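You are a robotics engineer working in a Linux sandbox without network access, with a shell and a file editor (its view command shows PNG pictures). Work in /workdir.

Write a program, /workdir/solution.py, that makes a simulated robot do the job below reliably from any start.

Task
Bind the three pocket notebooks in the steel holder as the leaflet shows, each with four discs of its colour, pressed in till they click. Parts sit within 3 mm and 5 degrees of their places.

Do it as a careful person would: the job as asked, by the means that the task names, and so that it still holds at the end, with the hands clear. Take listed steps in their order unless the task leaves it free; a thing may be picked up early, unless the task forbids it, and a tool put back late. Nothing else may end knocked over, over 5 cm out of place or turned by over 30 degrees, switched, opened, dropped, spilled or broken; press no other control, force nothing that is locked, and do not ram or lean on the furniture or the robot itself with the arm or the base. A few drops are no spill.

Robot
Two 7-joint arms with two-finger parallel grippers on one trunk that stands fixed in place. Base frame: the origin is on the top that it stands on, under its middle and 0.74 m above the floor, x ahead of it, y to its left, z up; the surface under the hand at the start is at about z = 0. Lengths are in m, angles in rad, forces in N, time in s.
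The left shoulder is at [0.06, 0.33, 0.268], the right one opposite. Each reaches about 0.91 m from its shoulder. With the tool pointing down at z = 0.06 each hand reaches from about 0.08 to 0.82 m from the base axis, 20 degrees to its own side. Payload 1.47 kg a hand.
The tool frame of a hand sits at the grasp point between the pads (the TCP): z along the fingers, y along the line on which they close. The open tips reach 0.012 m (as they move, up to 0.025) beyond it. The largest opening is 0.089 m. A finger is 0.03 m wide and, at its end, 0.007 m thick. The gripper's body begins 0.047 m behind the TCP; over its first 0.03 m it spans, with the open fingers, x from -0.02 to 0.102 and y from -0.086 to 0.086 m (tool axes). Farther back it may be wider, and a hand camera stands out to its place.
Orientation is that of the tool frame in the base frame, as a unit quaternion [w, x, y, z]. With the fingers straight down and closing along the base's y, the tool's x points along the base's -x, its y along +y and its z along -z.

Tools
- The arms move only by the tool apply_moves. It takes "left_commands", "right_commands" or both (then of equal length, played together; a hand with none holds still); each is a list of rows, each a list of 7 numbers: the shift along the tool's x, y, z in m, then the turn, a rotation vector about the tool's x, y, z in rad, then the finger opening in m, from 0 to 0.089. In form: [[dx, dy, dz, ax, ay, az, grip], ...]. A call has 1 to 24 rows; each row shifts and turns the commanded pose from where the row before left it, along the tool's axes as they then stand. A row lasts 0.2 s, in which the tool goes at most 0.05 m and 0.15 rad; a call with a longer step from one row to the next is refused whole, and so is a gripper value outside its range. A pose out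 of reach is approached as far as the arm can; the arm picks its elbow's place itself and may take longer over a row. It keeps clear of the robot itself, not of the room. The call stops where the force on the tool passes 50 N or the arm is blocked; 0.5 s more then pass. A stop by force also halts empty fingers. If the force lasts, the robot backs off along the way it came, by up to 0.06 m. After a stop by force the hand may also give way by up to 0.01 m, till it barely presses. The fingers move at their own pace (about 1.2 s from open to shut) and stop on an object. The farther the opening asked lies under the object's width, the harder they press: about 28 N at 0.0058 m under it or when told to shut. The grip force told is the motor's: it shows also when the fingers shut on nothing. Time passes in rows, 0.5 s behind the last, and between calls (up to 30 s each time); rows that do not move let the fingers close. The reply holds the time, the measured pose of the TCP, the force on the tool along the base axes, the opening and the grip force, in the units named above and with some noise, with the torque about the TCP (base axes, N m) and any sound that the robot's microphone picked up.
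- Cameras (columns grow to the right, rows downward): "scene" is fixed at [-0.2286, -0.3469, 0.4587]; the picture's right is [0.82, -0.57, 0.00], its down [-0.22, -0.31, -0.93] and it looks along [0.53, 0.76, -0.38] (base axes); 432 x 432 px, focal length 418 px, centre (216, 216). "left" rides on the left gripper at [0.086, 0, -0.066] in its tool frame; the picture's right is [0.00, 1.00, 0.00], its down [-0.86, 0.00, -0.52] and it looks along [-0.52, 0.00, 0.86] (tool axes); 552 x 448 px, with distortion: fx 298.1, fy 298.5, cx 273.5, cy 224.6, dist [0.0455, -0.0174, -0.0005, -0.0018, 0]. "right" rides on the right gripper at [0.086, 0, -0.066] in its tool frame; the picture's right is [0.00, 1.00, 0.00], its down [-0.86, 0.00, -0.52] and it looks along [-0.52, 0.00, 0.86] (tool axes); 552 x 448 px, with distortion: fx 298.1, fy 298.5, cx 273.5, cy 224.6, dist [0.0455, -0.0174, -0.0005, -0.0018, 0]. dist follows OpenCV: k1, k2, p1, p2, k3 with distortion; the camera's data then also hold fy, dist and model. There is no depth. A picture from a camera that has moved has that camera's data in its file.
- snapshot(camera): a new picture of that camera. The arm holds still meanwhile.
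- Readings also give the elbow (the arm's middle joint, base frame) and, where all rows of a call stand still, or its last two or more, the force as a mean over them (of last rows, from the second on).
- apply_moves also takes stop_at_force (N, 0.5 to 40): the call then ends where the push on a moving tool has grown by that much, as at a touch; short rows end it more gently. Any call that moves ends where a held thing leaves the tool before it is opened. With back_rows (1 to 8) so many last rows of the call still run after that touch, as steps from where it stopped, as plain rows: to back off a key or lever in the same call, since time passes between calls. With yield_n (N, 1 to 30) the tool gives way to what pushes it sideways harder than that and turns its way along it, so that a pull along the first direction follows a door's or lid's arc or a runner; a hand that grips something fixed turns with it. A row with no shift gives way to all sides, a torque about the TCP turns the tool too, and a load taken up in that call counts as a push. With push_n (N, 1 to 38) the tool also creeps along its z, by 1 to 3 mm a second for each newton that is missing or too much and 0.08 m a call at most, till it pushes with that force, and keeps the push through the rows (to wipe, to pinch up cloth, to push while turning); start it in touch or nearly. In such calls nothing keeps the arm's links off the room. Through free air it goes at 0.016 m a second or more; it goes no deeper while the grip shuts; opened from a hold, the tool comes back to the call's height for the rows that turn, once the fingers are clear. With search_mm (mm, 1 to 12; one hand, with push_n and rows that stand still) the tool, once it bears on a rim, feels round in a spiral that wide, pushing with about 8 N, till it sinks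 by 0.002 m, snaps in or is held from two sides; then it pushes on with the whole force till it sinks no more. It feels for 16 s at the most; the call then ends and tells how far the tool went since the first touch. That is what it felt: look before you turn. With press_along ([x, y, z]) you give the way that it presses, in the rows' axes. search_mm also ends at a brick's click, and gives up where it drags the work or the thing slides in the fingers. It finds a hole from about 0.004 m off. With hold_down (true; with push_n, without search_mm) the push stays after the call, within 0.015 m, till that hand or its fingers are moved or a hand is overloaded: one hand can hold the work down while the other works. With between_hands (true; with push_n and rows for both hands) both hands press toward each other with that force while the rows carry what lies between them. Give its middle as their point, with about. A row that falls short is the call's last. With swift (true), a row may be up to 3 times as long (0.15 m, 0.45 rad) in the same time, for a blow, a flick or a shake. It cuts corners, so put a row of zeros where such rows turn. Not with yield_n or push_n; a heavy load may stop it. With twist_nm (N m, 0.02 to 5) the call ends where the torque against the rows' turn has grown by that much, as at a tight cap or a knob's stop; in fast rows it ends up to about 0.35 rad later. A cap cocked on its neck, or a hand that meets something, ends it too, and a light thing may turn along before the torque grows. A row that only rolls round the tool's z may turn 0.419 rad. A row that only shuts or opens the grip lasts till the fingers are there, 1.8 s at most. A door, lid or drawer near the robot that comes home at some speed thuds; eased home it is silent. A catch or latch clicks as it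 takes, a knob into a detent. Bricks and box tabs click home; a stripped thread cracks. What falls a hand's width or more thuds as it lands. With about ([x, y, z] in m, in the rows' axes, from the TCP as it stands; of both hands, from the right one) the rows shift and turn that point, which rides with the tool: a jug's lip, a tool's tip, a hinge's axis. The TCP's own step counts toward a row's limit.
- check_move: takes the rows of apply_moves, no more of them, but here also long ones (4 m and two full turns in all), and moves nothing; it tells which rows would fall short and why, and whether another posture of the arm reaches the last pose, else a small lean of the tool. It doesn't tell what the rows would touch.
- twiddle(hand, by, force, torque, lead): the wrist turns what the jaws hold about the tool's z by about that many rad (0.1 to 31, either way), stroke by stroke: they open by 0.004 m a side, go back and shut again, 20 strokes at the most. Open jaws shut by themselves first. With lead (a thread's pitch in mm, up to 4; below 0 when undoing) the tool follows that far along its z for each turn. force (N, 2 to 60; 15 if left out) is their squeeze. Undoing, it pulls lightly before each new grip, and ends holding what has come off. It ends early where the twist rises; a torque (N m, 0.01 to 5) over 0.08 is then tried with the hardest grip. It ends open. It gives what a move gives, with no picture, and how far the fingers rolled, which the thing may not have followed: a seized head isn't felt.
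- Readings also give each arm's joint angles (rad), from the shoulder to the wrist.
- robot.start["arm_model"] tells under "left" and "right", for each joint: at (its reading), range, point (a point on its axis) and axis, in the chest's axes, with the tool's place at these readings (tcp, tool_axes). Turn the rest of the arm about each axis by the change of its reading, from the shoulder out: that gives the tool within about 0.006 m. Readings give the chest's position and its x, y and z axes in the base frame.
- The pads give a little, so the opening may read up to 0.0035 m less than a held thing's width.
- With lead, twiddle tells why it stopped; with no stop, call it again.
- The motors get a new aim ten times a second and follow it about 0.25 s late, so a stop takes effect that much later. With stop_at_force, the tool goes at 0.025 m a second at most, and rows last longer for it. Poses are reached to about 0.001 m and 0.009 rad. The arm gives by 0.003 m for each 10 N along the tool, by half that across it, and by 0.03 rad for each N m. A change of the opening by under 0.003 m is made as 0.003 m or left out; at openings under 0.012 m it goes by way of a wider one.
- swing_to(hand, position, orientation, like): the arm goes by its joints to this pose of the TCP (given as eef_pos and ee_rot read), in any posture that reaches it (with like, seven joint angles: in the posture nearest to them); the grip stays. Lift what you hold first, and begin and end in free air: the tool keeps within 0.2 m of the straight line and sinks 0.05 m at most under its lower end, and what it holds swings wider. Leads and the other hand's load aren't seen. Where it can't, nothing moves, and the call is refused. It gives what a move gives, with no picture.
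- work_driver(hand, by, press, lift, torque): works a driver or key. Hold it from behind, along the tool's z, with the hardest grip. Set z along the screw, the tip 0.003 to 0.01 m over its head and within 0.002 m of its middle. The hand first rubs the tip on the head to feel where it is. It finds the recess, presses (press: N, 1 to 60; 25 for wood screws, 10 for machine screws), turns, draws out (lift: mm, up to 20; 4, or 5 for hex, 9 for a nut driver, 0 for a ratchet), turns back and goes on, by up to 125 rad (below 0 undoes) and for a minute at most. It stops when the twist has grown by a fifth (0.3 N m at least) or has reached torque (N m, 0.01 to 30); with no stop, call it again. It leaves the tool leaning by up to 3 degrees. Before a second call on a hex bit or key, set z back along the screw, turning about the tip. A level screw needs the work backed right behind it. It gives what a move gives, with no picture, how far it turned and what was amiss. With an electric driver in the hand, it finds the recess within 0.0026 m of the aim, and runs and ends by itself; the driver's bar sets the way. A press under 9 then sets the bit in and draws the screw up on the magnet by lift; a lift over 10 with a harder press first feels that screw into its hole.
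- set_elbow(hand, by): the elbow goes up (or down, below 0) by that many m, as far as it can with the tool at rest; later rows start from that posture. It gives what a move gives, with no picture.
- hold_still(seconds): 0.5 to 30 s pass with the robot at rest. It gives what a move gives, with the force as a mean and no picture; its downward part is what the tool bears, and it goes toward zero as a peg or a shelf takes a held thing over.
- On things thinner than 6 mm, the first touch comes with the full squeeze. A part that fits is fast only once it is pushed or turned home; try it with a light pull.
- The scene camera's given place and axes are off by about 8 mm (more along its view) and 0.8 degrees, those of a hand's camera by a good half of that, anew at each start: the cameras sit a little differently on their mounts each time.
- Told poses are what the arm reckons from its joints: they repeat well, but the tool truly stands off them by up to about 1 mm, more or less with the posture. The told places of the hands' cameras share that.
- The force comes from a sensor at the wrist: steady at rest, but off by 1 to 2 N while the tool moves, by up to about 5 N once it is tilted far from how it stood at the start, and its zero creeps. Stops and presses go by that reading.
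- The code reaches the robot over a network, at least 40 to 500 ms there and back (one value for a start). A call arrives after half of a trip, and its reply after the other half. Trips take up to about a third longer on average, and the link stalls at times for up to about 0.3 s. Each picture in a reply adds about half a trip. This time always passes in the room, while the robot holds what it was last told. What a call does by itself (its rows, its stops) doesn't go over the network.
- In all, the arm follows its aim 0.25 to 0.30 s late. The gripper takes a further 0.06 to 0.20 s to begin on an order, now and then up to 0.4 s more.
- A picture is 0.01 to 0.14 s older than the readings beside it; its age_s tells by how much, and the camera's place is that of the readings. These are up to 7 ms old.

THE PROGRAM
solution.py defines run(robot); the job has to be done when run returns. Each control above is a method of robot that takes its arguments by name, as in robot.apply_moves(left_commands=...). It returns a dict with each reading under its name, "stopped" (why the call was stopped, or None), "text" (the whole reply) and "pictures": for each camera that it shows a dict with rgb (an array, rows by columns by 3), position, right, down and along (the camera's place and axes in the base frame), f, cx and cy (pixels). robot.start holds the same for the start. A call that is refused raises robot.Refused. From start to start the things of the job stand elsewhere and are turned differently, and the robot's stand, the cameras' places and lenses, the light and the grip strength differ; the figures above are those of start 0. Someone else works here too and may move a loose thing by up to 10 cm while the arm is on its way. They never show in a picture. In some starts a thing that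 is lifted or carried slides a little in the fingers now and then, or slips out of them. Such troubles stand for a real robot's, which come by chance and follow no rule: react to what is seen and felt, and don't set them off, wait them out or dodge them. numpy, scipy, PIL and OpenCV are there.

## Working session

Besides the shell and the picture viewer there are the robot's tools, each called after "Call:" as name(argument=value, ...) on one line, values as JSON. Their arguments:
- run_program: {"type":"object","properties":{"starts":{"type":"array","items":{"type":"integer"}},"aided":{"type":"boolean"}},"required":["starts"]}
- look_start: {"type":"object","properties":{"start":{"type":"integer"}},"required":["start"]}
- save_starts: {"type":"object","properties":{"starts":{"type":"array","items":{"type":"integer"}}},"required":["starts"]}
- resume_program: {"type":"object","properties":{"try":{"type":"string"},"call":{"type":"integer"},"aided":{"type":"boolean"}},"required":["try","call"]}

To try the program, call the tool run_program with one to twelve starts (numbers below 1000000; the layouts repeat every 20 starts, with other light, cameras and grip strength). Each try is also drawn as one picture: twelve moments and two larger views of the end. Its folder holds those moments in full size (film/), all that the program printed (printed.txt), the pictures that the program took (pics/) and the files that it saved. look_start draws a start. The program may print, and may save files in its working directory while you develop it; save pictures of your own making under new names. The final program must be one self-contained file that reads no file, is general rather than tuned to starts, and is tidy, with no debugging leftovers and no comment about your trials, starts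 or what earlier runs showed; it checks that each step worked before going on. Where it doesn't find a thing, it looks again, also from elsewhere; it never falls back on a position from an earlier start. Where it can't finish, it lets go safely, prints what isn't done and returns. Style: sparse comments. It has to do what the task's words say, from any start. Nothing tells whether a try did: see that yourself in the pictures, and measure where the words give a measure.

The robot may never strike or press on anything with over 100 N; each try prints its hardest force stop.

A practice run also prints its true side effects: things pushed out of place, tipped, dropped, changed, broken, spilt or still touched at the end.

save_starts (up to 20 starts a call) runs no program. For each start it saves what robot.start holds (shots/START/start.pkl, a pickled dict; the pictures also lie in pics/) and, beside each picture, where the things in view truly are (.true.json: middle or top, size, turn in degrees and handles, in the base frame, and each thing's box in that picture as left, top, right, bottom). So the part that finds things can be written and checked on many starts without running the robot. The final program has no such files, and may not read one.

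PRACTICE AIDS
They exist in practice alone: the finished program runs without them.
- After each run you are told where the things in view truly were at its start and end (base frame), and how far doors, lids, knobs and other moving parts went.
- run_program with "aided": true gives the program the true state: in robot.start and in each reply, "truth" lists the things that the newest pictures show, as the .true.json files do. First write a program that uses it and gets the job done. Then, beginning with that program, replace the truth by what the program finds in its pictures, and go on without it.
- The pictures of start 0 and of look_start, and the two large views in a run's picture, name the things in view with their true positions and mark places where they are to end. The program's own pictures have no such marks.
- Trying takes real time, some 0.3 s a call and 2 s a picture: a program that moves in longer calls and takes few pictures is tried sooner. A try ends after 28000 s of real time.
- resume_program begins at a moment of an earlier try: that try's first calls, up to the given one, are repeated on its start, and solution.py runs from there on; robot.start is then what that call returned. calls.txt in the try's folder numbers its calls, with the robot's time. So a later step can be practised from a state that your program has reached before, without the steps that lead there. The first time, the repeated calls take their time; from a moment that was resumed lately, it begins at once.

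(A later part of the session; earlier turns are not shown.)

Call:
run_program(starts=[0,1,2,3,4,5,6,7,8,9,10,11], aided=true)

```text
start 0: the program ran to its end; ended at 294 s after 192 calls; force stops 0; side effects: none; picture: runs/051_start0/film.png
truly, at the start (base frame, m): pocket notebook middle [0.279, 0.591, 0.049], turned -68.0 degrees; binding disc middle [0.174, 0.129, 0.026], turned -64.0 degrees; binding disc middle [0.224, 0.026, 0.026], turned -64.0 degrees; binding disc middle [0.263, 0.087, 0.026], turned -64.0 degrees; binding disc middle [0.303, 0.148, 0.026], turned -64.0 degrees; binding disc middle [0.207, 0.06, 0.026], turned -64.0 degrees; binding disc middle [0.23, 0.156, 0.026], turned -64.0 degrees; binding disc middle [0.28, 0.053, 0.026], turned -64.0 degrees; binding disc middle [0.286, 0.182, 0.026], turned -64.0 degrees; binding disc middle [0.191, 0.094, 0.026], turned -64.0 degrees; binding disc middle [0.247, 0.121, 0.026], turned -64.0 degrees; binding disc middle [0.319, 0.114, 0.026], turned -64.0 degrees; binding disc middle [0.335, 0.08, 0.026], turned -64.0 degrees; leaflet middle [0.518, 0.412, 0.133], turned -89.0 degrees; thumb nut middle [0.307, -0.06, 0.017], turned 90.0 degrees; notebook rack middle [0.219, 0.567, 0.013], turned -68.0 degrees
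truly, at the end (base frame, m): pocket notebook middle [0.172, 0.324, 0.045], turned -90.0 degrees; pocket notebook middle [0.237, 0.325, 0.045], turned -90.0 degrees; pocket notebook middle [0.302, 0.324, 0.045], turned -90.0 degrees; binding disc middle [0.174, 0.129, 0.026], turned -64.0 degrees; binding disc middle [0.224, 0.026, 0.026], turned -64.0 degrees; binding disc middle [0.263, 0.087, 0.026], turned -64.0 degrees; binding disc middle [0.303, 0.148, 0.026], turned -64.0 degrees; binding disc middle [0.207, 0.06, 0.026], turned -64.0 degrees; binding disc middle [0.23, 0.156, 0.026], turned -64.0 degrees; binding disc middle [0.28, 0.053, 0.026], turned -64.0 degrees; binding disc middle [0.286, 0.182, 0.026], turned -64.0 degrees; binding disc middle [0.191, 0.094, 0.026], turned -64.0 degrees; binding disc middle [0.247, 0.121, 0.026], turned -64.0 degrees; binding disc middle [0.319, 0.114, 0.026], turned -64.0 degrees; binding disc middle [0.335, 0.08, 0.026], turned -64.0 degrees; short punch pin middle [0.302, -0.307, 0.03], turned -90.0 degrees
setback: DROP
setback: DROP
setback: DROP
stray blue [0.2824 0.4448 0.0155] tilt 5 share 0.77 [('pock', [0.282, 0.445, 0.01], -66.0, 92)]
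fallen [0.2822 0.4444 0.01  ] [ 0.8971  0.4381 -0.0575] [('pock', [0.282, 0.445, 0.01], -66.0, 92)] #152
relay 8 left 0.089 0.44 [-0.0279 -0.0738 -0.9969]
passed right True
{'yellow', 'blue', 'red'} [0, 0, 0]

start 1: the program ran to its end; ended at 356 s after 206 calls; force stops 0; side effects: none; picture: runs/051_start1/film.png
truly, at the start (base frame, m): pocket notebook middle [0.335, 0.575, 0.049], turned -62.0 degrees; pocket notebook middle [0.393, 0.606, 0.049], turned -62.0 degrees; pocket notebook middle [0.278, 0.545, 0.049], turned -62.0 degrees; binding disc middle [0.316, 0.223, 0.026], turned -106.0 degrees; binding disc middle [0.286, 0.113, 0.026], turned -106.0 degrees; binding disc middle [0.356, 0.133, 0.026], turned -106.0 degrees; binding disc middle [0.425, 0.153, 0.026], turned -106.0 degrees; binding disc middle [0.296, 0.15, 0.026], turned -106.0 degrees; binding disc middle [0.376, 0.206, 0.026], turned -106.0 degrees; binding disc middle [0.345, 0.096, 0.026], turned -106.0 degrees; binding disc middle [0.436, 0.189, 0.026], turned -106.0 degrees; binding disc middle [0.306, 0.186, 0.026], turned -106.0 degrees; binding disc middle [0.366, 0.17, 0.026], turned -106.0 degrees; binding disc middle [0.415, 0.116, 0.026], turned -106.0 degrees; binding disc middle [0.405, 0.08, 0.026], turned -106.0 degrees; thumb nut middle [0.407, -0.01, 0.017], turned 90.0 degrees
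truly, at the end (base frame, m): pocket notebook middle [0.31, 0.563, 0.038], turned -62.0 degrees; pocket notebook middle [0.392, 0.606, 0.049], turned -62.0 degrees; pocket notebook middle [0.272, 0.542, 0.049], turned -62.0 degrees; binding disc middle [0.316, 0.223, 0.026], turned -106.0 degrees; binding disc middle [0.286, 0.113, 0.026], turned -106.0 degrees; binding disc middle [0.356, 0.133, 0.026], turned -106.0 degrees; binding disc middle [0.425, 0.153, 0.026], turned -106.0 degrees; binding disc middle [0.296, 0.15, 0.026], turned -106.0 degrees; binding disc middle [0.376, 0.206, 0.026], turned -106.0 degrees; binding disc middle [0.345, 0.096, 0.026], turned -106.0 degrees; binding disc middle [0.436, 0.189, 0.026], turned -106.0 degrees; binding disc middle [0.306, 0.186, 0.026], turned -106.0 degrees; binding disc middle [0.366, 0.17, 0.026], turned -106.0 degrees; binding disc middle [0.415, 0.116, 0.026], turned -106.0 degrees; binding disc middle [0.405, 0.08, 0.026], turned -106.0 degrees; short punch pin middle [0.402, -0.257, 0.03], turned -90.0 degrees
setback: DROP
stray red [0.3125 0.563  0.0425] tilt 24 share 0.93 [('pock', [0.31, 0.563, 0.038], -62.0, 72)]
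fallen [0.3106 0.5619 0.0375] [-0.8158 -0.4161  0.4017] [('pock', [0.31, 0.563, 0.038], -62.0, 72)] #69
setback: no hand gets at the fallen red notebook
stray red [0.3129 0.5631 0.0419] tilt 23 share 0.93 [('pock', [0.31, 0.563, 0.038], -62.0, 72)]
fallen [0.311  0.5621 0.0368] [-0.8164 -0.4215  0.3948] [('pock', [0.31, 0.563, 0.038], -62.0, 72)] #103
setback: no hand gets at the fallen red notebook
stray red [0.3125 0.563  0.0424] tilt 23 share 0.94 [('pock', [0.31, 0.563, 0.038], -62.0, 72)]
fallen [0.3107 0.562  0.0374] [-0.8201 -0.4155  0.3934] [('pock', [0.31, 0.563, 0.038], -62.0, 72)] #137
setback: no hand gets at the fallen red notebook
stray red [0.3124 0.5629 0.0424] tilt 23 share 0.90 [('pock', [0.31, 0.563, 0.038], -62.0, 72)]
fallen [0.3105 0.5618 0.0373] [-0.8197 -0.4169  0.3928] [('pock', [0.31, 0.563, 0.038], -62.0, 72)] #171
setback: no hand gets at the fallen red notebook
stray red [0.3126 0.5629 0.0423] tilt 23 share 0.93 [('pock', [0.31, 0.563, 0.038], -62.0, 72)]
fallen [0.3107 0.5618 0.0373] [-0.8174 -0.4208  0.3935] [('pock', [0.31, 0.563, 0.038], -62.0, 72)] #205
setback: no hand gets at the fallen red notebook
T no hand gets at the fallen red notebook
set() []

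start 2: the program ran to its end; ended at 616 s after 370 calls; force stops 0; side effects: none; picture: runs/051_start2/film.png
truly, at the start (base frame, m): pocket notebook middle [0.271, 0.533, 0.049], turned -72.0 degrees; pocket notebook middle [0.333, 0.553, 0.049], turned -72.0 degrees; pocket notebook middle [0.209, 0.513, 0.049], turned -72.0 degrees; binding disc middle [0.207, 0.168, 0.026], turned -83.0 degrees; binding disc middle [0.222, 0.055, 0.026], turned -83.0 degrees; binding disc middle [0.279, 0.1, 0.026], turned -83.0 degrees; binding disc middle [0.335, 0.146, 0.026], turned -83.0 degrees; binding disc middle [0.217, 0.092, 0.026], turned -83.0 degrees; binding disc middle [0.269, 0.176, 0.026], turned -83.0 degrees; binding disc middle [0.283, 0.063, 0.026], turned -83.0 degrees; binding disc middle [0.33, 0.183, 0.026], turned -83.0 degrees; binding disc middle [0.212, 0.13, 0.026], turned -83.0 degrees; binding disc middle [0.274, 0.138, 0.026], turned -83.0 degrees; binding disc middle [0.34, 0.108, 0.026], turned -83.0 degrees; binding disc middle [0.345, 0.07, 0.026], turned -83.0 degrees; leaflet middle [0.606, 0.257, 0.133], turned -106.0 degrees
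truly, at the end (base frame, m): pocket notebook middle [0.272, 0.324, 0.045], turned -90.0 degrees; pocket notebook middle [0.337, 0.325, 0.045], turned -90.0 degrees; pocket notebook middle [0.402, 0.326, 0.045], turned -90.0 degrees; binding disc middle [0.207, 0.168, 0.026], turned -83.0 degrees; binding disc middle [0.222, 0.055, 0.026], turned -83.0 degrees; binding disc middle [0.279, 0.1, 0.026], turned -83.0 degrees; binding disc middle [0.335, 0.146, 0.026], turned -83.0 degrees; binding disc middle [0.217, 0.092, 0.026], turned -83.0 degrees; binding disc middle [0.269, 0.176, 0.026], turned -83.0 degrees; binding disc middle [0.283, 0.063, 0.026], turned -83.0 degrees; binding disc middle [0.33, 0.183, 0.026], turned -83.0 degrees; binding disc middle [0.212, 0.13, 0.026], turned -83.0 degrees; binding disc middle [0.274, 0.138, 0.026], turned -83.0 degrees; binding disc middle [0.34, 0.108, 0.026], turned -83.0 degrees; binding disc middle [0.345, 0.07, 0.026], turned -83.0 degrees; short punch pin middle [0.402, -0.307, 0.03], turned -90.0 degrees
setback: DROP
stray red [0.2507 0.4742 0.0469] tilt 56 share 0.91 [('pock', [0.247, 0.473, 0.044], -72.0, 39)]
fallen [0.2464 0.4729 0.0438] [-0.5274 -0.1947  0.827 ] [('pock', [0.247, 0.473, 0.044], -72.0, 39)] #70
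setback: DROP
stray yellow [0.3016 0.5424 0.0399] tilt 3 share 0.99 [('pock', [0.302, 0.543, 0.032], -72.0, 90)]
fallen [0.3014 0.5425 0.0344] [-0.9524 -0.3031  0.032 ] [('pock', [0.302, 0.543, 0.032], -72.0, 90)] #153
relay 12 left 0.089 0.28 [-0.041   0.0233 -0.9989]
passed right True
setback: DROP
setback: the blue notebook is not where it was
stray blue [0.2055 0.4985 0.0662] tilt 82 share 0.74 [('pock', [0.205, 0.498, 0.063], -72.0, 0)]
stray blue [0.205  0.4979 0.0646] tilt 83 share 0.69 [('pock', [0.205, 0.498, 0.063], -72.0, 0)]
fallen [0.2102 0.4995 0.0639] [0.0909 0.1168 0.989 ] [('pock', [0.205, 0.498, 0.063], -72.0, 0)] #264
setback: something is in the way of the fingers
stray blue [0.2026 0.497  0.06  ] tilt 86 share 0.82 [('pock', [0.205, 0.499, 0.063], -72.0, 0)]
fallen [0.1974 0.4953 0.0597] [-0.0651 -0.0097  0.9978] [('pock', [0.205, 0.499, 0.063], -72.0, 0)] #299
setback: something is in the way of the fingers
stray blue [0.2049 0.4992 0.0658] tilt 82 share 0.66 [('pock', [0.205, 0.499, 0.063], -72.0, 0)]
stray blue [0.2032 0.4986 0.0641] tilt 84 share 0.71 [('pock', [0.205, 0.499, 0.063], -72.0, 0)]
fallen [0.2085 0.5003 0.0635] [0.0453 0.2031 0.9781] [('pock', [0.205, 0.499, 0.063], -72.0, 0)] #347
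{'blue', 'yellow', 'red'} [0, 0, 0]

start 3: the program ran to its end; ended at 264 s after 182 calls; force stops 0; side effects: none; picture: runs/051_start3/film.png
truly, at the start (base frame, m): pocket notebook middle [0.333, 0.293, 0.049], turned -81.0 degrees; pocket notebook middle [0.397, 0.303, 0.049], turned -81.0 degrees; pocket notebook middle [0.269, 0.282, 0.049], turned -81.0 degrees; binding disc middle [0.189, -0.045, 0.026], turned -128.0 degrees; binding disc middle [0.119, -0.136, 0.026], turned -128.0 degrees; binding disc middle [0.191, -0.143, 0.026], turned -128.0 degrees; binding disc middle [0.264, -0.151, 0.026], turned -128.0 degrees; binding disc middle [0.142, -0.105, 0.026], turned -128.0 degrees; binding disc middle [0.238, -0.083, 0.026], turned -128.0 degrees; binding disc middle [0.168, -0.173, 0.026], turned -128.0 degrees; binding disc middle [0.287, -0.121, 0.026], turned -128.0 degrees; binding disc middle [0.165, -0.075, 0.026], turned -128.0 degrees; binding disc middle [0.215, -0.113, 0.026], turned -128.0 degrees; binding disc middle [0.241, -0.181, 0.026], turned -128.0 degrees; binding disc middle [0.217, -0.211, 0.026], turned -128.0 degrees; leaflet middle [0.577, 0.016, 0.133], turned -94.0 degrees
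truly, at the end (base frame, m): pocket notebook middle [0.222, 0.076, 0.045], turned -90.0 degrees; pocket notebook middle [0.287, 0.075, 0.045], turned -90.0 degrees; pocket notebook middle [0.352, 0.076, 0.045], turned -90.0 degrees; binding disc middle [0.189, -0.045, 0.026], turned -128.0 degrees; binding disc middle [0.119, -0.136, 0.026], turned -128.0 degrees; binding disc middle [0.191, -0.143, 0.026], turned -128.0 degrees; binding disc middle [0.264, -0.151, 0.026], turned -128.0 degrees; binding disc middle [0.142, -0.105, 0.026], turned -128.0 degrees; binding disc middle [0.238, -0.083, 0.026], turned -128.0 degrees; binding disc middle [0.168, -0.173, 0.026], turned -128.0 degrees; binding disc middle [0.287, -0.121, 0.026], turned -128.0 degrees; binding disc middle [0.165, -0.075, 0.026], turned -128.0 degrees; binding disc middle [0.215, -0.113, 0.026], turned -128.0 degrees; binding disc middle [0.241, -0.181, 0.026], turned -128.0 degrees; binding disc middle [0.217, -0.211, 0.026], turned -128.0 degrees; short punch pin middle [0.352, -0.449, 0.03], turned -90.0 degrees
setback: DROP
setback: DROP
setback: DROP
stray blue [0.3144 0.1323 0.0475] tilt 68 share 0.87 [('pock', [0.31, 0.131, 0.044], -82.0, 24)]
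fallen [0.3093 0.1315 0.0454] [-0.3612 -0.0735  0.9296] [('pock', [0.31, 0.131, 0.044], -82.0, 24)] #142
{'yellow', 'blue', 'red'} [0, 0, 0]

start 4: the program ran to its end; ended at 502 s after 289 calls; force stops 0; side effects: none; picture: runs/051_start4/film.png
truly, at the start (base frame, m): pocket notebook middle [0.306, 0.195, 0.049], turned -83.0 degrees; pocket notebook middle [0.371, 0.203, 0.049], turned -83.0 degrees; pocket notebook middle [0.242, 0.188, 0.049], turned -83.0 degrees; binding disc middle [0.151, -0.181, 0.026], turned -74.0 degrees; binding disc middle [0.182, -0.291, 0.026], turned -74.0 degrees; binding disc middle [0.231, -0.237, 0.026], turned -74.0 degrees; binding disc middle [0.28, -0.184, 0.026], turned -74.0 degrees; binding disc middle [0.171, -0.254, 0.026], turned -74.0 degrees; binding disc middle [0.21, -0.164, 0.026], turned -74.0 degrees; binding disc middle [0.241, -0.274, 0.026], turned -74.0 degrees; binding disc middle [0.27, -0.147, 0.026], turned -74.0 degrees; binding disc middle [0.161, -0.218, 0.026], turned -74.0 degrees; binding disc middle [0.221, -0.201, 0.026], turned -74.0 degrees; binding disc middle [0.291, -0.221, 0.026], turned -74.0 degrees; binding disc middle [0.301, -0.257, 0.026], turned -74.0 degrees; leaflet middle [0.543, -0.15, 0.133], turned -79.0 degrees
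truly, at the end (base frame, m): pocket notebook middle [0.222, -0.024, 0.045], turned -90.0 degrees; pocket notebook middle [0.287, -0.025, 0.045], turned -90.0 degrees; pocket notebook middle [0.352, -0.025, 0.045], turned -90.0 degrees; binding disc middle [0.151, -0.181, 0.026], turned -74.0 degrees; binding disc middle [0.182, -0.291, 0.026], turned -74.0 degrees; binding disc middle [0.231, -0.237, 0.026], turned -74.0 degrees; binding disc middle [0.28, -0.184, 0.026], turned -74.0 degrees; binding disc middle [0.171, -0.254, 0.026], turned -74.0 degrees; binding disc middle [0.21, -0.164, 0.026], turned -74.0 degrees; binding disc middle [0.241, -0.274, 0.026], turned -74.0 degrees; binding disc middle [0.27, -0.147, 0.026], turned -74.0 degrees; binding disc middle [0.161, -0.218, 0.026], turned -74.0 degrees; binding disc middle [0.221, -0.201, 0.026], turned -74.0 degrees; binding disc middle [0.291, -0.221, 0.026], turned -74.0 degrees; binding disc middle [0.301, -0.257, 0.026], turned -74.0 degrees; short punch pin middle [0.352, -0.549, 0.03], turned -90.0 degrees
setback: DROP
setback: DROP
stray yellow [ 0.2983 -0.      0.0692] tilt 89 share 0.66 [('pock', [0.295, -0.002, 0.075], -83.0, 0)]
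setback: a yellow part is not found
stray yellow [ 0.2974 -0.      0.0675] tilt 89 share 0.80 [('pock', [0.295, -0.002, 0.075], -83.0, 0)]
fallen [ 0.2919 -0.0005  0.0674] [-0.0072 -0.0903  0.9959] [('pock', [0.295, -0.002, 0.075], -83.0, 0)] #212
setback: DROP
{'blue', 'red', 'yellow'} [0, 0, 0]

start 5: the program ran to its end; ended at 407 s after 226 calls; force stops 0; side effects: none; picture: runs/051_start5/film.png
truly, at the start (base frame, m): pocket notebook middle [0.295, 0.265, 0.049], turned -74.0 degrees; pocket notebook middle [0.357, 0.283, 0.049], turned -74.0 degrees; pocket notebook middle [0.232, 0.247, 0.049], turned -74.0 degrees; binding disc middle [0.128, -0.041, 0.026], turned -92.0 degrees; binding disc middle [0.123, -0.155, 0.026], turned -92.0 degrees; binding disc middle [0.187, -0.12, 0.026], turned -92.0 degrees; binding disc middle [0.25, -0.084, 0.026], turned -92.0 degrees; binding disc middle [0.125, -0.117, 0.026], turned -92.0 degrees; binding disc middle [0.19, -0.044, 0.026], turned -92.0 degrees; binding disc middle [0.185, -0.158, 0.026], turned -92.0 degrees; binding disc middle [0.252, -0.046, 0.026], turned -92.0 degrees; binding disc middle [0.126, -0.079, 0.026], turned -92.0 degrees; binding disc middle [0.188, -0.082, 0.026], turned -92.0 degrees; binding disc middle [0.249, -0.122, 0.026], turned -92.0 degrees; binding disc middle [0.247, -0.16, 0.026], turned -92.0 degrees; thumb nut middle [0.357, -0.31, 0.017], turned 90.0 degrees
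truly, at the end (base frame, m): pocket notebook middle [0.268, 0.257, 0.039], turned -74.0 degrees; pocket notebook middle [0.357, 0.283, 0.049], turned -74.0 degrees; pocket notebook middle [0.227, 0.245, 0.05], turned -74.0 degrees; binding disc middle [0.128, -0.041, 0.026], turned -92.0 degrees; binding disc middle [0.123, -0.155, 0.026], turned -92.0 degrees; binding disc middle [0.187, -0.12, 0.026], turned -92.0 degrees; binding disc middle [0.25, -0.084, 0.026], turned -92.0 degrees; binding disc middle [0.125, -0.117, 0.026], turned -92.0 degrees; binding disc middle [0.19, -0.044, 0.026], turned -92.0 degrees; binding disc middle [0.185, -0.158, 0.026], turned -92.0 degrees; binding disc middle [0.252, -0.046, 0.026], turned -92.0 degrees; binding disc middle [0.126, -0.079, 0.026], turned -92.0 degrees; binding disc middle [0.188, -0.082, 0.026], turned -92.0 degrees; binding disc middle [0.249, -0.122, 0.026], turned -92.0 degrees; binding disc middle [0.247, -0.16, 0.026], turned -92.0 degrees; short punch pin middle [0.352, -0.449, 0.03], turned -90.0 degrees
setback: DROP
stray red [0.2725 0.2575 0.0423] tilt 24 share 0.91 [('pock', [0.268, 0.257, 0.039], -74.0, 72)]
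fallen [0.2703 0.2568 0.0373] [-0.8757 -0.2551  0.4099] [('pock', [0.268, 0.257, 0.039], -74.0, 72)] #79
setback: no hand gets at the fallen red notebook
stray red [0.2727 0.2574 0.0418] tilt 23 share 0.89 [('pock', [0.268, 0.257, 0.039], -74.0, 72)]
fallen [0.2707 0.2568 0.0367] [-0.8853 -0.2619  0.3843] [('pock', [0.268, 0.257, 0.039], -74.0, 72)] #115
setback: no hand gets at the fallen red notebook
stray red [0.2721 0.2575 0.0423] tilt 23 share 0.87 [('pock', [0.268, 0.257, 0.039], -74.0, 72)]
fallen [0.2701 0.2568 0.0373] [-0.8912 -0.2353  0.3877] [('pock', [0.268, 0.257, 0.039], -74.0, 72)] #153
setback: no hand gets at the fallen red notebook
stray red [0.2725 0.2573 0.0416] tilt 23 share 0.92 [('pock', [0.268, 0.257, 0.039], -74.0, 72)]
fallen [0.2705 0.2567 0.0365] [-0.8829 -0.2637  0.3886] [('pock', [0.268, 0.257, 0.039], -74.0, 72)] #189
setback: no hand gets at the fallen red notebook
stray red [0.2724 0.2572 0.0415] tilt 23 share 0.93 [('pock', [0.268, 0.257, 0.039], -74.0, 72)]
fallen [0.2703 0.2566 0.0365] [-0.8804 -0.2622  0.3952] [('pock', [0.268, 0.257, 0.039], -74.0, 72)] #225
setback: no hand gets at the fallen red notebook
T no hand gets at the fallen red notebook
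set() []

start 6: the program ran to its end; ended at 456 s after 247 calls; force stops 0; side effects: none; picture: runs/051_start6/film.png
truly, at the start (base frame, m): pocket notebook middle [0.322, 0.265, 0.049], turned -84.0 degrees; pocket notebook middle [0.387, 0.272, 0.049], turned -84.0 degrees; pocket notebook middle [0.258, 0.259, 0.049], turned -84.0 degrees; binding disc middle [0.124, -0.128, 0.026], turned -59.0 degrees; binding disc middle [0.183, -0.226, 0.026], turned -59.0 degrees; binding disc middle [0.216, -0.161, 0.026], turned -59.0 degrees; binding disc middle [0.249, -0.096, 0.026], turned -59.0 degrees; binding disc middle [0.163, -0.193, 0.026], turned -59.0 degrees; binding disc middle [0.177, -0.096, 0.026], turned -59.0 degrees; binding disc middle [0.236, -0.194, 0.026], turned -59.0 degrees; binding disc middle [0.23, -0.064, 0.026], turned -59.0 degrees; binding disc middle [0.143, -0.161, 0.026], turned -59.0 degrees; binding disc middle [0.196, -0.129, 0.026], turned -59.0 degrees; binding disc middle [0.269, -0.129, 0.026], turned -59.0 degrees; binding disc middle [0.289, -0.161, 0.026], turned -59.0 degrees; leaflet middle [0.571, 0.125, 0.133], turned -89.0 degrees
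truly, at the end (base frame, m): pocket notebook middle [0.222, 0.075, 0.045], turned -90.0 degrees; pocket notebook middle [0.432, 0.27, 0.019], turned -84.0 degrees; pocket notebook middle [0.258, 0.259, 0.049], turned -84.0 degrees; binding disc middle [0.124, -0.128, 0.026], turned -59.0 degrees; binding disc middle [0.183, -0.226, 0.026], turned -59.0 degrees; binding disc middle [0.216, -0.161, 0.026], turned -59.0 degrees; binding disc middle [0.249, -0.096, 0.026], turned -59.0 degrees; binding disc middle [0.163, -0.193, 0.026], turned -59.0 degrees; binding disc middle [0.177, -0.096, 0.026], turned -59.0 degrees; binding disc middle [0.236, -0.194, 0.026], turned -59.0 degrees; binding disc middle [0.23, -0.064, 0.026], turned -59.0 degrees; binding disc middle [0.143, -0.161, 0.026], turned -59.0 degrees; binding disc middle [0.196, -0.129, 0.026], turned -59.0 degrees; binding disc middle [0.269, -0.129, 0.026], turned -59.0 degrees; binding disc middle [0.289, -0.161, 0.026], turned -59.0 degrees; short punch pin middle [0.352, -0.449, 0.03], turned -90.0 degrees
setback: DROP
setback: DROP
stray yellow [0.4347 0.2711 0.0244] tilt 21 share 0.96 [('pock', [0.432, 0.27, 0.019], -84.0, 112)]
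fallen [0.4327 0.2709 0.0192] [ 0.93    0.0784 -0.3591] [('pock', [0.432, 0.27, 0.019], -84.0, 112)] #110
setback: no hand gets at the fallen yellow notebook
stray yellow [0.4344 0.2708 0.0247] tilt 22 share 0.95 [('pock', [0.432, 0.27, 0.019], -84.0, 112)]
fallen [0.4324 0.2706 0.0196] [ 0.9264  0.0793 -0.3681] [('pock', [0.432, 0.27, 0.019], -84.0, 112)] #144
setback: no hand gets at the fallen yellow notebook
stray yellow [0.4346 0.2709 0.0243] tilt 22 share 0.93 [('pock', [0.432, 0.27, 0.019], -84.0, 112)]
fallen [0.4326 0.2707 0.0192] [ 0.924   0.0794 -0.374 ] [('pock', [0.432, 0.27, 0.019], -84.0, 112)] #178
setback: no hand gets at the fallen yellow notebook
stray yellow [0.4342 0.2711 0.0248] tilt 22 share 0.94 [('pock', [0.432, 0.27, 0.019], -84.0, 112)]
fallen [0.4322 0.2709 0.0197] [ 0.925   0.0837 -0.3707] [('pock', [0.432, 0.27, 0.019], -84.0, 112)] #212
setback: no hand gets at the fallen yellow notebook
stray yellow [0.4346 0.2709 0.0249] tilt 21 share 0.94 [('pock', [0.432, 0.27, 0.019], -84.0, 112)]
fallen [0.4326 0.2707 0.0198] [ 0.9276  0.0779 -0.3653] [('pock', [0.432, 0.27, 0.019], -84.0, 112)] #246
setback: no hand gets at the fallen yellow notebook
T no hand gets at the fallen yellow notebook
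{'red'} [0]

start 7: the program ran to its end; ended at 207 s after 131 calls; force stops 0; side effects: none; picture: runs/051_start7/film.png
truly, at the start (base frame, m): pocket notebook middle [0.368, 0.549, 0.049], turned -83.0 degrees; pocket notebook middle [0.432, 0.557, 0.049], turned -83.0 degrees; pocket notebook middle [0.303, 0.541, 0.049], turned -83.0 degrees; binding disc middle [0.197, 0.188, 0.026], turned -106.0 degrees; binding disc middle [0.166, 0.078, 0.026], turned -106.0 degrees; binding disc middle [0.236, 0.098, 0.026], turned -106.0 degrees; binding disc middle [0.306, 0.118, 0.026], turned -106.0 degrees; binding disc middle [0.176, 0.115, 0.026], turned -106.0 degrees; binding disc middle [0.256, 0.171, 0.026], turned -106.0 degrees; binding disc middle [0.226, 0.061, 0.026], turned -106.0 degrees; binding disc middle [0.316, 0.154, 0.026], turned -106.0 degrees; binding disc middle [0.187, 0.151, 0.026], turned -106.0 degrees; binding disc middle [0.246, 0.135, 0.026], turned -106.0 degrees; binding disc middle [0.296, 0.081, 0.026], turned -106.0 degrees; binding disc middle [0.285, 0.045, 0.026], turned -106.0 degrees; leaflet middle [0.577, 0.213, 0.133], turned -84.0 degrees
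truly, at the end (base frame, m): pocket notebook middle [0.272, 0.325, 0.045], turned -90.0 degrees; pocket notebook middle [0.337, 0.324, 0.045], turned -90.0 degrees; pocket notebook middle [0.402, 0.325, 0.045], turned -90.0 degrees; binding disc middle [0.197, 0.188, 0.026], turned -106.0 degrees; binding disc middle [0.166, 0.078, 0.026], turned -106.0 degrees; binding disc middle [0.236, 0.098, 0.026], turned -106.0 degrees; binding disc middle [0.306, 0.118, 0.026], turned -106.0 degrees; binding disc middle [0.176, 0.115, 0.026], turned -106.0 degrees; binding disc middle [0.256, 0.171, 0.026], turned -106.0 degrees; binding disc middle [0.226, 0.061, 0.026], turned -106.0 degrees; binding disc middle [0.316, 0.154, 0.026], turned -106.0 degrees; binding disc middle [0.187, 0.151, 0.026], turned -106.0 degrees; binding disc middle [0.246, 0.135, 0.026], turned -106.0 degrees; binding disc middle [0.296, 0.081, 0.026], turned -106.0 degrees; binding disc middle [0.285, 0.045, 0.026], turned -106.0 degrees; short punch pin middle [0.402, -0.307, 0.03], turned -90.0 degrees
setback: DROP
setback: DROP
setback: DROP
{'yellow', 'blue', 'red'} [0, 0, 0]

start 8: the program ran to its end; ended at 559 s after 274 calls; force stops 0; side effects: none; picture: runs/051_start8/film.png
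truly, at the start (base frame, m): pocket notebook middle [0.333, 0.469, 0.049], turned -103.0 degrees; pocket notebook middle [0.396, 0.455, 0.049], turned -103.0 degrees; pocket notebook middle [0.269, 0.484, 0.049], turned -103.0 degrees; binding disc middle [0.22, 0.103, 0.026], turned -83.0 degrees; binding disc middle [0.233, -0.01, 0.026], turned -83.0 degrees; binding disc middle [0.29, 0.035, 0.026], turned -83.0 degrees; binding disc middle [0.347, 0.08, 0.026], turned -83.0 degrees; binding disc middle [0.229, 0.028, 0.026], turned -83.0 degrees; binding disc middle [0.281, 0.11, 0.026], turned -83.0 degrees; binding disc middle [0.295, -0.003, 0.026], turned -83.0 degrees; binding disc middle [0.343, 0.117, 0.026], turned -83.0 degrees; binding disc middle [0.224, 0.065, 0.026], turned -83.0 degrees; binding disc middle [0.286, 0.073, 0.026], turned -83.0 degrees; binding disc middle [0.352, 0.042, 0.026], turned -83.0 degrees; binding disc middle [0.356, 0.004, 0.026], turned -83.0 degrees; disc rack middle [0.287, 0.053, 0.01], turned -83.0 degrees
truly, at the end (base frame, m): pocket notebook middle [0.36, 0.464, 0.039], turned -103.0 degrees; pocket notebook middle [0.402, 0.454, 0.049], turned -103.0 degrees; pocket notebook middle [0.269, 0.484, 0.049], turned -103.0 degrees; binding disc middle [0.22, 0.103, 0.026], turned -83.0 degrees; binding disc middle [0.233, -0.01, 0.026], turned -83.0 degrees; binding disc middle [0.29, 0.035, 0.026], turned -83.0 degrees; binding disc middle [0.347, 0.08, 0.026], turned -83.0 degrees; binding disc middle [0.229, 0.028, 0.026], turned -83.0 degrees; binding disc middle [0.281, 0.11, 0.026], turned -83.0 degrees; binding disc middle [0.295, -0.003, 0.026], turned -83.0 degrees; binding disc middle [0.343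, 0.117, 0.026], turned -83.0 degrees; binding disc middle [0.224, 0.065, 0.026], turned -83.0 degrees; binding disc middle [0.286, 0.073, 0.026], turned -83.0 degrees; binding disc middle [0.352, 0.042, 0.026], turned -83.0 degrees; binding disc middle [0.356, 0.004, 0.026], turned -83.0 degrees; short punch pin middle [0.402, -0.357, 0.03], turned -90.0 degrees
setback: DROP
stray red [0.358  0.4654 0.0429] tilt 21 share 0.89 [('pock', [0.36, 0.464, 0.039], -103.0, 71)]
fallen [0.36   0.4651 0.0378] [ 0.9033 -0.2263  0.3645] [('pock', [0.36, 0.464, 0.039], -103.0, 71)] #95
setback: no hand gets at the fallen red notebook
stray red [0.3581 0.4655 0.0424] tilt 21 share 0.91 [('pock', [0.36, 0.464, 0.039], -103.0, 71)]
fallen [0.3601 0.4652 0.0372] [ 0.9028 -0.2293  0.3639] [('pock', [0.36, 0.464, 0.039], -103.0, 71)] #141
setback: no hand gets at the fallen red notebook
stray red [0.3593 0.4659 0.0445] tilt 21 share 0.81 [('pock', [0.36, 0.464, 0.039], -103.0, 71)]
fallen [0.3612 0.4654 0.0394] [ 0.9071 -0.2303  0.3523] [('pock', [0.36, 0.464, 0.039], -103.0, 71)] #185
setback: no hand gets at the fallen red notebook
stray red [0.3597 0.4656 0.0442] tilt 20 share 0.82 [('pock', [0.36, 0.464, 0.039], -103.0, 71)]
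fallen [0.3616 0.4651 0.039 ] [ 0.9113 -0.2232  0.346 ] [('pock', [0.36, 0.464, 0.039], -103.0, 71)] #229
setback: no hand gets at the fallen red notebook
stray red [0.3595 0.4656 0.0441] tilt 21 share 0.81 [('pock', [0.36, 0.464, 0.039], -103.0, 71)]
fallen [0.3614 0.4651 0.039 ] [ 0.9082 -0.2166  0.3581] [('pock', [0.36, 0.464, 0.039], -103.0, 71)] #273
setback: no hand gets at the fallen red notebook
T no hand gets at the fallen red notebook
set() []

start 9: the program ran to its end; ended at 217 s after 136 calls; force stops 0; side effects: none; picture: runs/051_start9/film.png
truly, at the start (base frame, m): pocket notebook middle [0.165, 0.58, 0.049], turned -86.0 degrees; pocket notebook middle [0.229, 0.584, 0.049], turned -86.0 degrees; pocket notebook middle [0.1, 0.576, 0.049], turned -86.0 degrees; binding disc middle [0.116, 0.197, 0.026], turned -71.0 degrees; binding disc middle [0.246, 0.202, 0.026], turned -71.0 degrees; binding disc middle [0.175, 0.217, 0.026], turned -71.0 degrees; binding disc middle [0.233, 0.238, 0.026], turned -71.0 degrees; binding disc middle [0.129, 0.161, 0.026], turned -71.0 degrees; binding disc middle [0.187, 0.181, 0.026], turned -71.0 degrees; binding disc middle [0.258, 0.166, 0.026], turned -71.0 degrees; binding disc middle [0.271, 0.13, 0.026], turned -71.0 degrees; thumb nut middle [0.357, -0.01, 0.017], turned 90.0 degrees; thumb nut middle [0.357, -0.07, 0.017], turned 90.0 degrees; urethane buffer middle [0.297, -0.01, 0.02], turned -90.0 degrees; leaflet middle [0.55, 0.282, 0.133], turned -95.0 degrees; short punch pin middle [0.352, -0.149, 0.03], turned -90.0 degrees
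truly, at the end (base frame, m): pocket notebook middle [0.222, 0.376, 0.045], turned -90.0 degrees; pocket notebook middle [0.286, 0.375, 0.045], turned -90.0 degrees; pocket notebook middle [0.352, 0.375, 0.045], turned -90.0 degrees; binding disc middle [0.116, 0.197, 0.026], turned -71.0 degrees; binding disc middle [0.154, 0.089, 0.026], turned -71.0 degrees; binding disc middle [0.141, 0.125, 0.026], turned -71.0 degrees; binding disc middle [0.175, 0.217, 0.026], turned -71.0 degrees; binding disc middle [0.212, 0.11, 0.026], turned -71.0 degrees; binding disc middle [0.233, 0.238, 0.026], turned -71.0 degrees; binding disc middle [0.129, 0.161, 0.026], turned -71.0 degrees; binding disc middle [0.187, 0.181, 0.026], turned -71.0 degrees; short punch pin middle [0.352, -0.257, 0.03], turned -90.0 degrees; notebook rack middle [0.164, 0.58, 0.013], turned -86.0 degrees; long punch pin middle [0.352, -0.221, 0.032], turned -90.0 degrees; pin block middle [0.352, -0.275, 0.015], turned -90.0 degrees; long punch pin middle [0.352, -0.185, 0.032], turned -90.0 degrees
setback: DROP
setback: DROP
setback: DROP
{'yellow', 'blue', 'red'} [0, 0, 0]

start 10: the program ran to its end; ended at 330 s after 218 calls; force stops 0; side effects: none; picture: runs/051_start10/film.png
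truly, at the start (base frame, m): pocket notebook middle [0.365, 0.471, 0.049], turned -65.0 degrees; pocket notebook middle [0.424, 0.498, 0.049], turned -65.0 degrees; pocket notebook middle [0.306, 0.443, 0.049], turned -65.0 degrees; binding disc middle [0.25, 0.069, 0.026], turned -64.0 degrees; binding disc middle [0.3, -0.034, 0.026], turned -64.0 degrees; binding disc middle [0.339, 0.027, 0.026], turned -64.0 degrees; binding disc middle [0.379, 0.089, 0.026], turned -64.0 degrees; binding disc middle [0.283, 0.0, 0.026], turned -64.0 degrees; binding disc middle [0.306, 0.096, 0.026], turned -64.0 degrees; binding disc middle [0.356, -0.007, 0.026], turned -64.0 degrees; binding disc middle [0.362, 0.123, 0.026], turned -64.0 degrees; binding disc middle [0.267, 0.035, 0.026], turned -64.0 degrees; binding disc middle [0.323, 0.062, 0.026], turned -64.0 degrees; binding disc middle [0.395, 0.054, 0.026], turned -64.0 degrees; binding disc middle [0.412, 0.02, 0.026], turned -64.0 degrees; thumb nut middle [0.407, -0.11, 0.017], turned 90.0 degrees
truly, at the end (base frame, m): pocket notebook middle [0.339, 0.461, 0.038], turned -65.0 degrees; pocket notebook middle [0.424, 0.498, 0.049], turned -65.0 degrees; pocket notebook middle [0.3, 0.441, 0.05], turned -65.0 degrees; binding disc middle [0.25, 0.069, 0.026], turned -64.0 degrees; binding disc middle [0.3, -0.034, 0.026], turned -64.0 degrees; binding disc middle [0.339, 0.027, 0.026], turned -64.0 degrees; binding disc middle [0.379, 0.089, 0.026], turned -64.0 degrees; binding disc middle [0.283, 0.0, 0.026], turned -64.0 degrees; binding disc middle [0.306, 0.096, 0.026], turned -64.0 degrees; binding disc middle [0.356, -0.007, 0.026], turned -64.0 degrees; binding disc middle [0.362, 0.123, 0.026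], turned -64.0 degrees; binding disc middle [0.267, 0.035, 0.026], turned -64.0 degrees; binding disc middle [0.323, 0.062, 0.026], turned -64.0 degrees; binding disc middle [0.395, 0.054, 0.026], turned -64.0 degrees; binding disc middle [0.412, 0.02, 0.026], turned -64.0 degrees; short punch pin middle [0.402, -0.357, 0.03], turned -90.0 degrees
setback: DROP
stray red [0.3412 0.4615 0.0414] tilt 24 share 0.91 [('pock', [0.339, 0.461, 0.038], -65.0, 72)]
fallen [0.3391 0.4606 0.0364] [-0.8281 -0.388   0.4047] [('pock', [0.339, 0.461, 0.038], -65.0, 72)] #73
setback: no hand gets at the fallen red notebook
stray red [0.3408 0.4613 0.043 ] tilt 24 share 0.87 [('pock', [0.339, 0.461, 0.038], -65.0, 72)]
fallen [0.3388 0.4604 0.0379] [-0.8307 -0.3812  0.4057] [('pock', [0.339, 0.461, 0.038], -65.0, 72)] #109
setback: no hand gets at the fallen red notebook
stray red [0.3406 0.4612 0.043 ] tilt 25 share 0.85 [('pock', [0.339, 0.461, 0.038], -65.0, 72)]
fallen [0.3386 0.4602 0.038 ] [-0.828  -0.3755  0.4164] [('pock', [0.339, 0.461, 0.038], -65.0, 72)] #145
setback: no hand gets at the fallen red notebook
stray red [0.3404 0.4614 0.0432] tilt 24 share 0.87 [('pock', [0.339, 0.461, 0.038], -65.0, 72)]
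fallen [0.3384 0.4605 0.0381] [-0.8338 -0.3765  0.4038] [('pock', [0.339, 0.461, 0.038], -65.0, 72)] #181
setback: no hand gets at the fallen red notebook
stray red [0.3405 0.4612 0.0427] tilt 24 share 0.86 [('pock', [0.339, 0.461, 0.038], -65.0, 72)]
fallen [0.3386 0.4602 0.0377] [-0.8349 -0.378   0.4   ] [('pock', [0.339, 0.461, 0.038], -65.0, 72)] #217
setback: no hand gets at the fallen red notebook
T no hand gets at the fallen red notebook
set() []

start 11: the program ran to its end; ended at 393 s after 249 calls; force stops 0; side effects: none; picture: runs/051_start11/film.png
truly, at the start (base frame, m): pocket notebook middle [0.32, 0.543, 0.049], turned -120.0 degrees; pocket notebook middle [0.376, 0.511, 0.049], turned -120.0 degrees; pocket notebook middle [0.264, 0.576, 0.049], turned -120.0 degrees; binding disc middle [0.222, 0.112, 0.026], turned -55.0 degrees; binding disc middle [0.288, 0.019, 0.026], turned -55.0 degrees; binding disc middle [0.316, 0.086, 0.026], turned -55.0 degrees; binding disc middle [0.345, 0.152, 0.026], turned -55.0 degrees; binding disc middle [0.266, 0.05, 0.026], turned -55.0 degrees; binding disc middle [0.273, 0.148, 0.026], turned -55.0 degrees; binding disc middle [0.338, 0.055, 0.026], turned -55.0 degrees; binding disc middle [0.324, 0.184, 0.026], turned -55.0 degrees; binding disc middle [0.244, 0.081, 0.026], turned -55.0 degrees; binding disc middle [0.295, 0.117, 0.026], turned -55.0 degrees; binding disc middle [0.367, 0.121, 0.026], turned -55.0 degrees; binding disc middle [0.389, 0.09, 0.026], turned -55.0 degrees; notebook rack middle [0.32, 0.543, 0.013], turned -120.0 degrees
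truly, at the end (base frame, m): pocket notebook middle [0.343, 0.528, 0.039], turned -120.0 degrees; pocket notebook middle [0.381, 0.508, 0.05], turned -120.0 degrees; pocket notebook middle [0.264, 0.576, 0.049], turned -120.0 degrees; binding disc middle [0.222, 0.112, 0.026], turned -55.0 degrees; binding disc middle [0.288, 0.019, 0.026], turned -55.0 degrees; binding disc middle [0.316, 0.086, 0.026], turned -55.0 degrees; binding disc middle [0.345, 0.152, 0.026], turned -55.0 degrees; binding disc middle [0.266, 0.05, 0.026], turned -55.0 degrees; binding disc middle [0.273, 0.148, 0.026], turned -55.0 degrees; binding disc middle [0.338, 0.055, 0.026], turned -55.0 degrees; binding disc middle [0.324, 0.184, 0.026], turned -55.0 degrees; binding disc middle [0.244, 0.081, 0.026], turned -55.0 degrees; binding disc middle [0.295, 0.117, 0.026], turned -55.0 degrees; binding disc middle [0.367, 0.121, 0.026], turned -55.0 degrees; binding disc middle [0.389, 0.09, 0.026], turned -55.0 degrees; short punch pin middle [0.402, -0.307, 0.03], turned -90.0 degrees
setback: DROP
stray red [0.3405 0.5302 0.0425] tilt 21 share 0.88 [('pock', [0.343, 0.528, 0.039], -120.0, 72)]
fallen [0.3423 0.5294 0.0374] [ 0.8001 -0.4809  0.3586] [('pock', [0.343, 0.528, 0.039], -120.0, 72)] #72
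setback: no hand gets at the fallen red notebook
stray red [0.3407 0.5301 0.0421] tilt 23 share 0.88 [('pock', [0.343, 0.528, 0.039], -120.0, 72)]
fallen [0.3425 0.529  0.037 ] [ 0.7977 -0.4609  0.3889] [('pock', [0.343, 0.528, 0.039], -120.0, 72)] #116
setback: no hand gets at the fallen red notebook
stray red [0.341  0.5301 0.0425] tilt 22 share 0.85 [('pock', [0.343, 0.528, 0.039], -120.0, 72)]
fallen [0.3428 0.5291 0.0374] [ 0.8131 -0.4447  0.3755] [('pock', [0.343, 0.528, 0.039], -120.0, 72)] #160
setback: no hand gets at the fallen red notebook
stray red [0.3407 0.5298 0.0418] tilt 23 share 0.88 [('pock', [0.343, 0.528, 0.039], -120.0, 72)]
fallen [0.3425 0.5287 0.0367] [ 0.8111 -0.4424  0.3827] [('pock', [0.343, 0.528, 0.039], -120.0, 72)] #204
setback: no hand gets at the fallen red notebook
stray red [0.3419 0.531  0.0455] tilt 21 share 0.87 [('pock', [0.343, 0.528, 0.039], -120.0, 72)]
fallen [0.3435 0.5299 0.0403] [ 0.8176 -0.4556  0.3522] [('pock', [0.343, 0.528, 0.039], -120.0, 72)] #248
setback: no hand gets at the fallen red notebook
T no hand gets at the fallen red notebook
set() []
```

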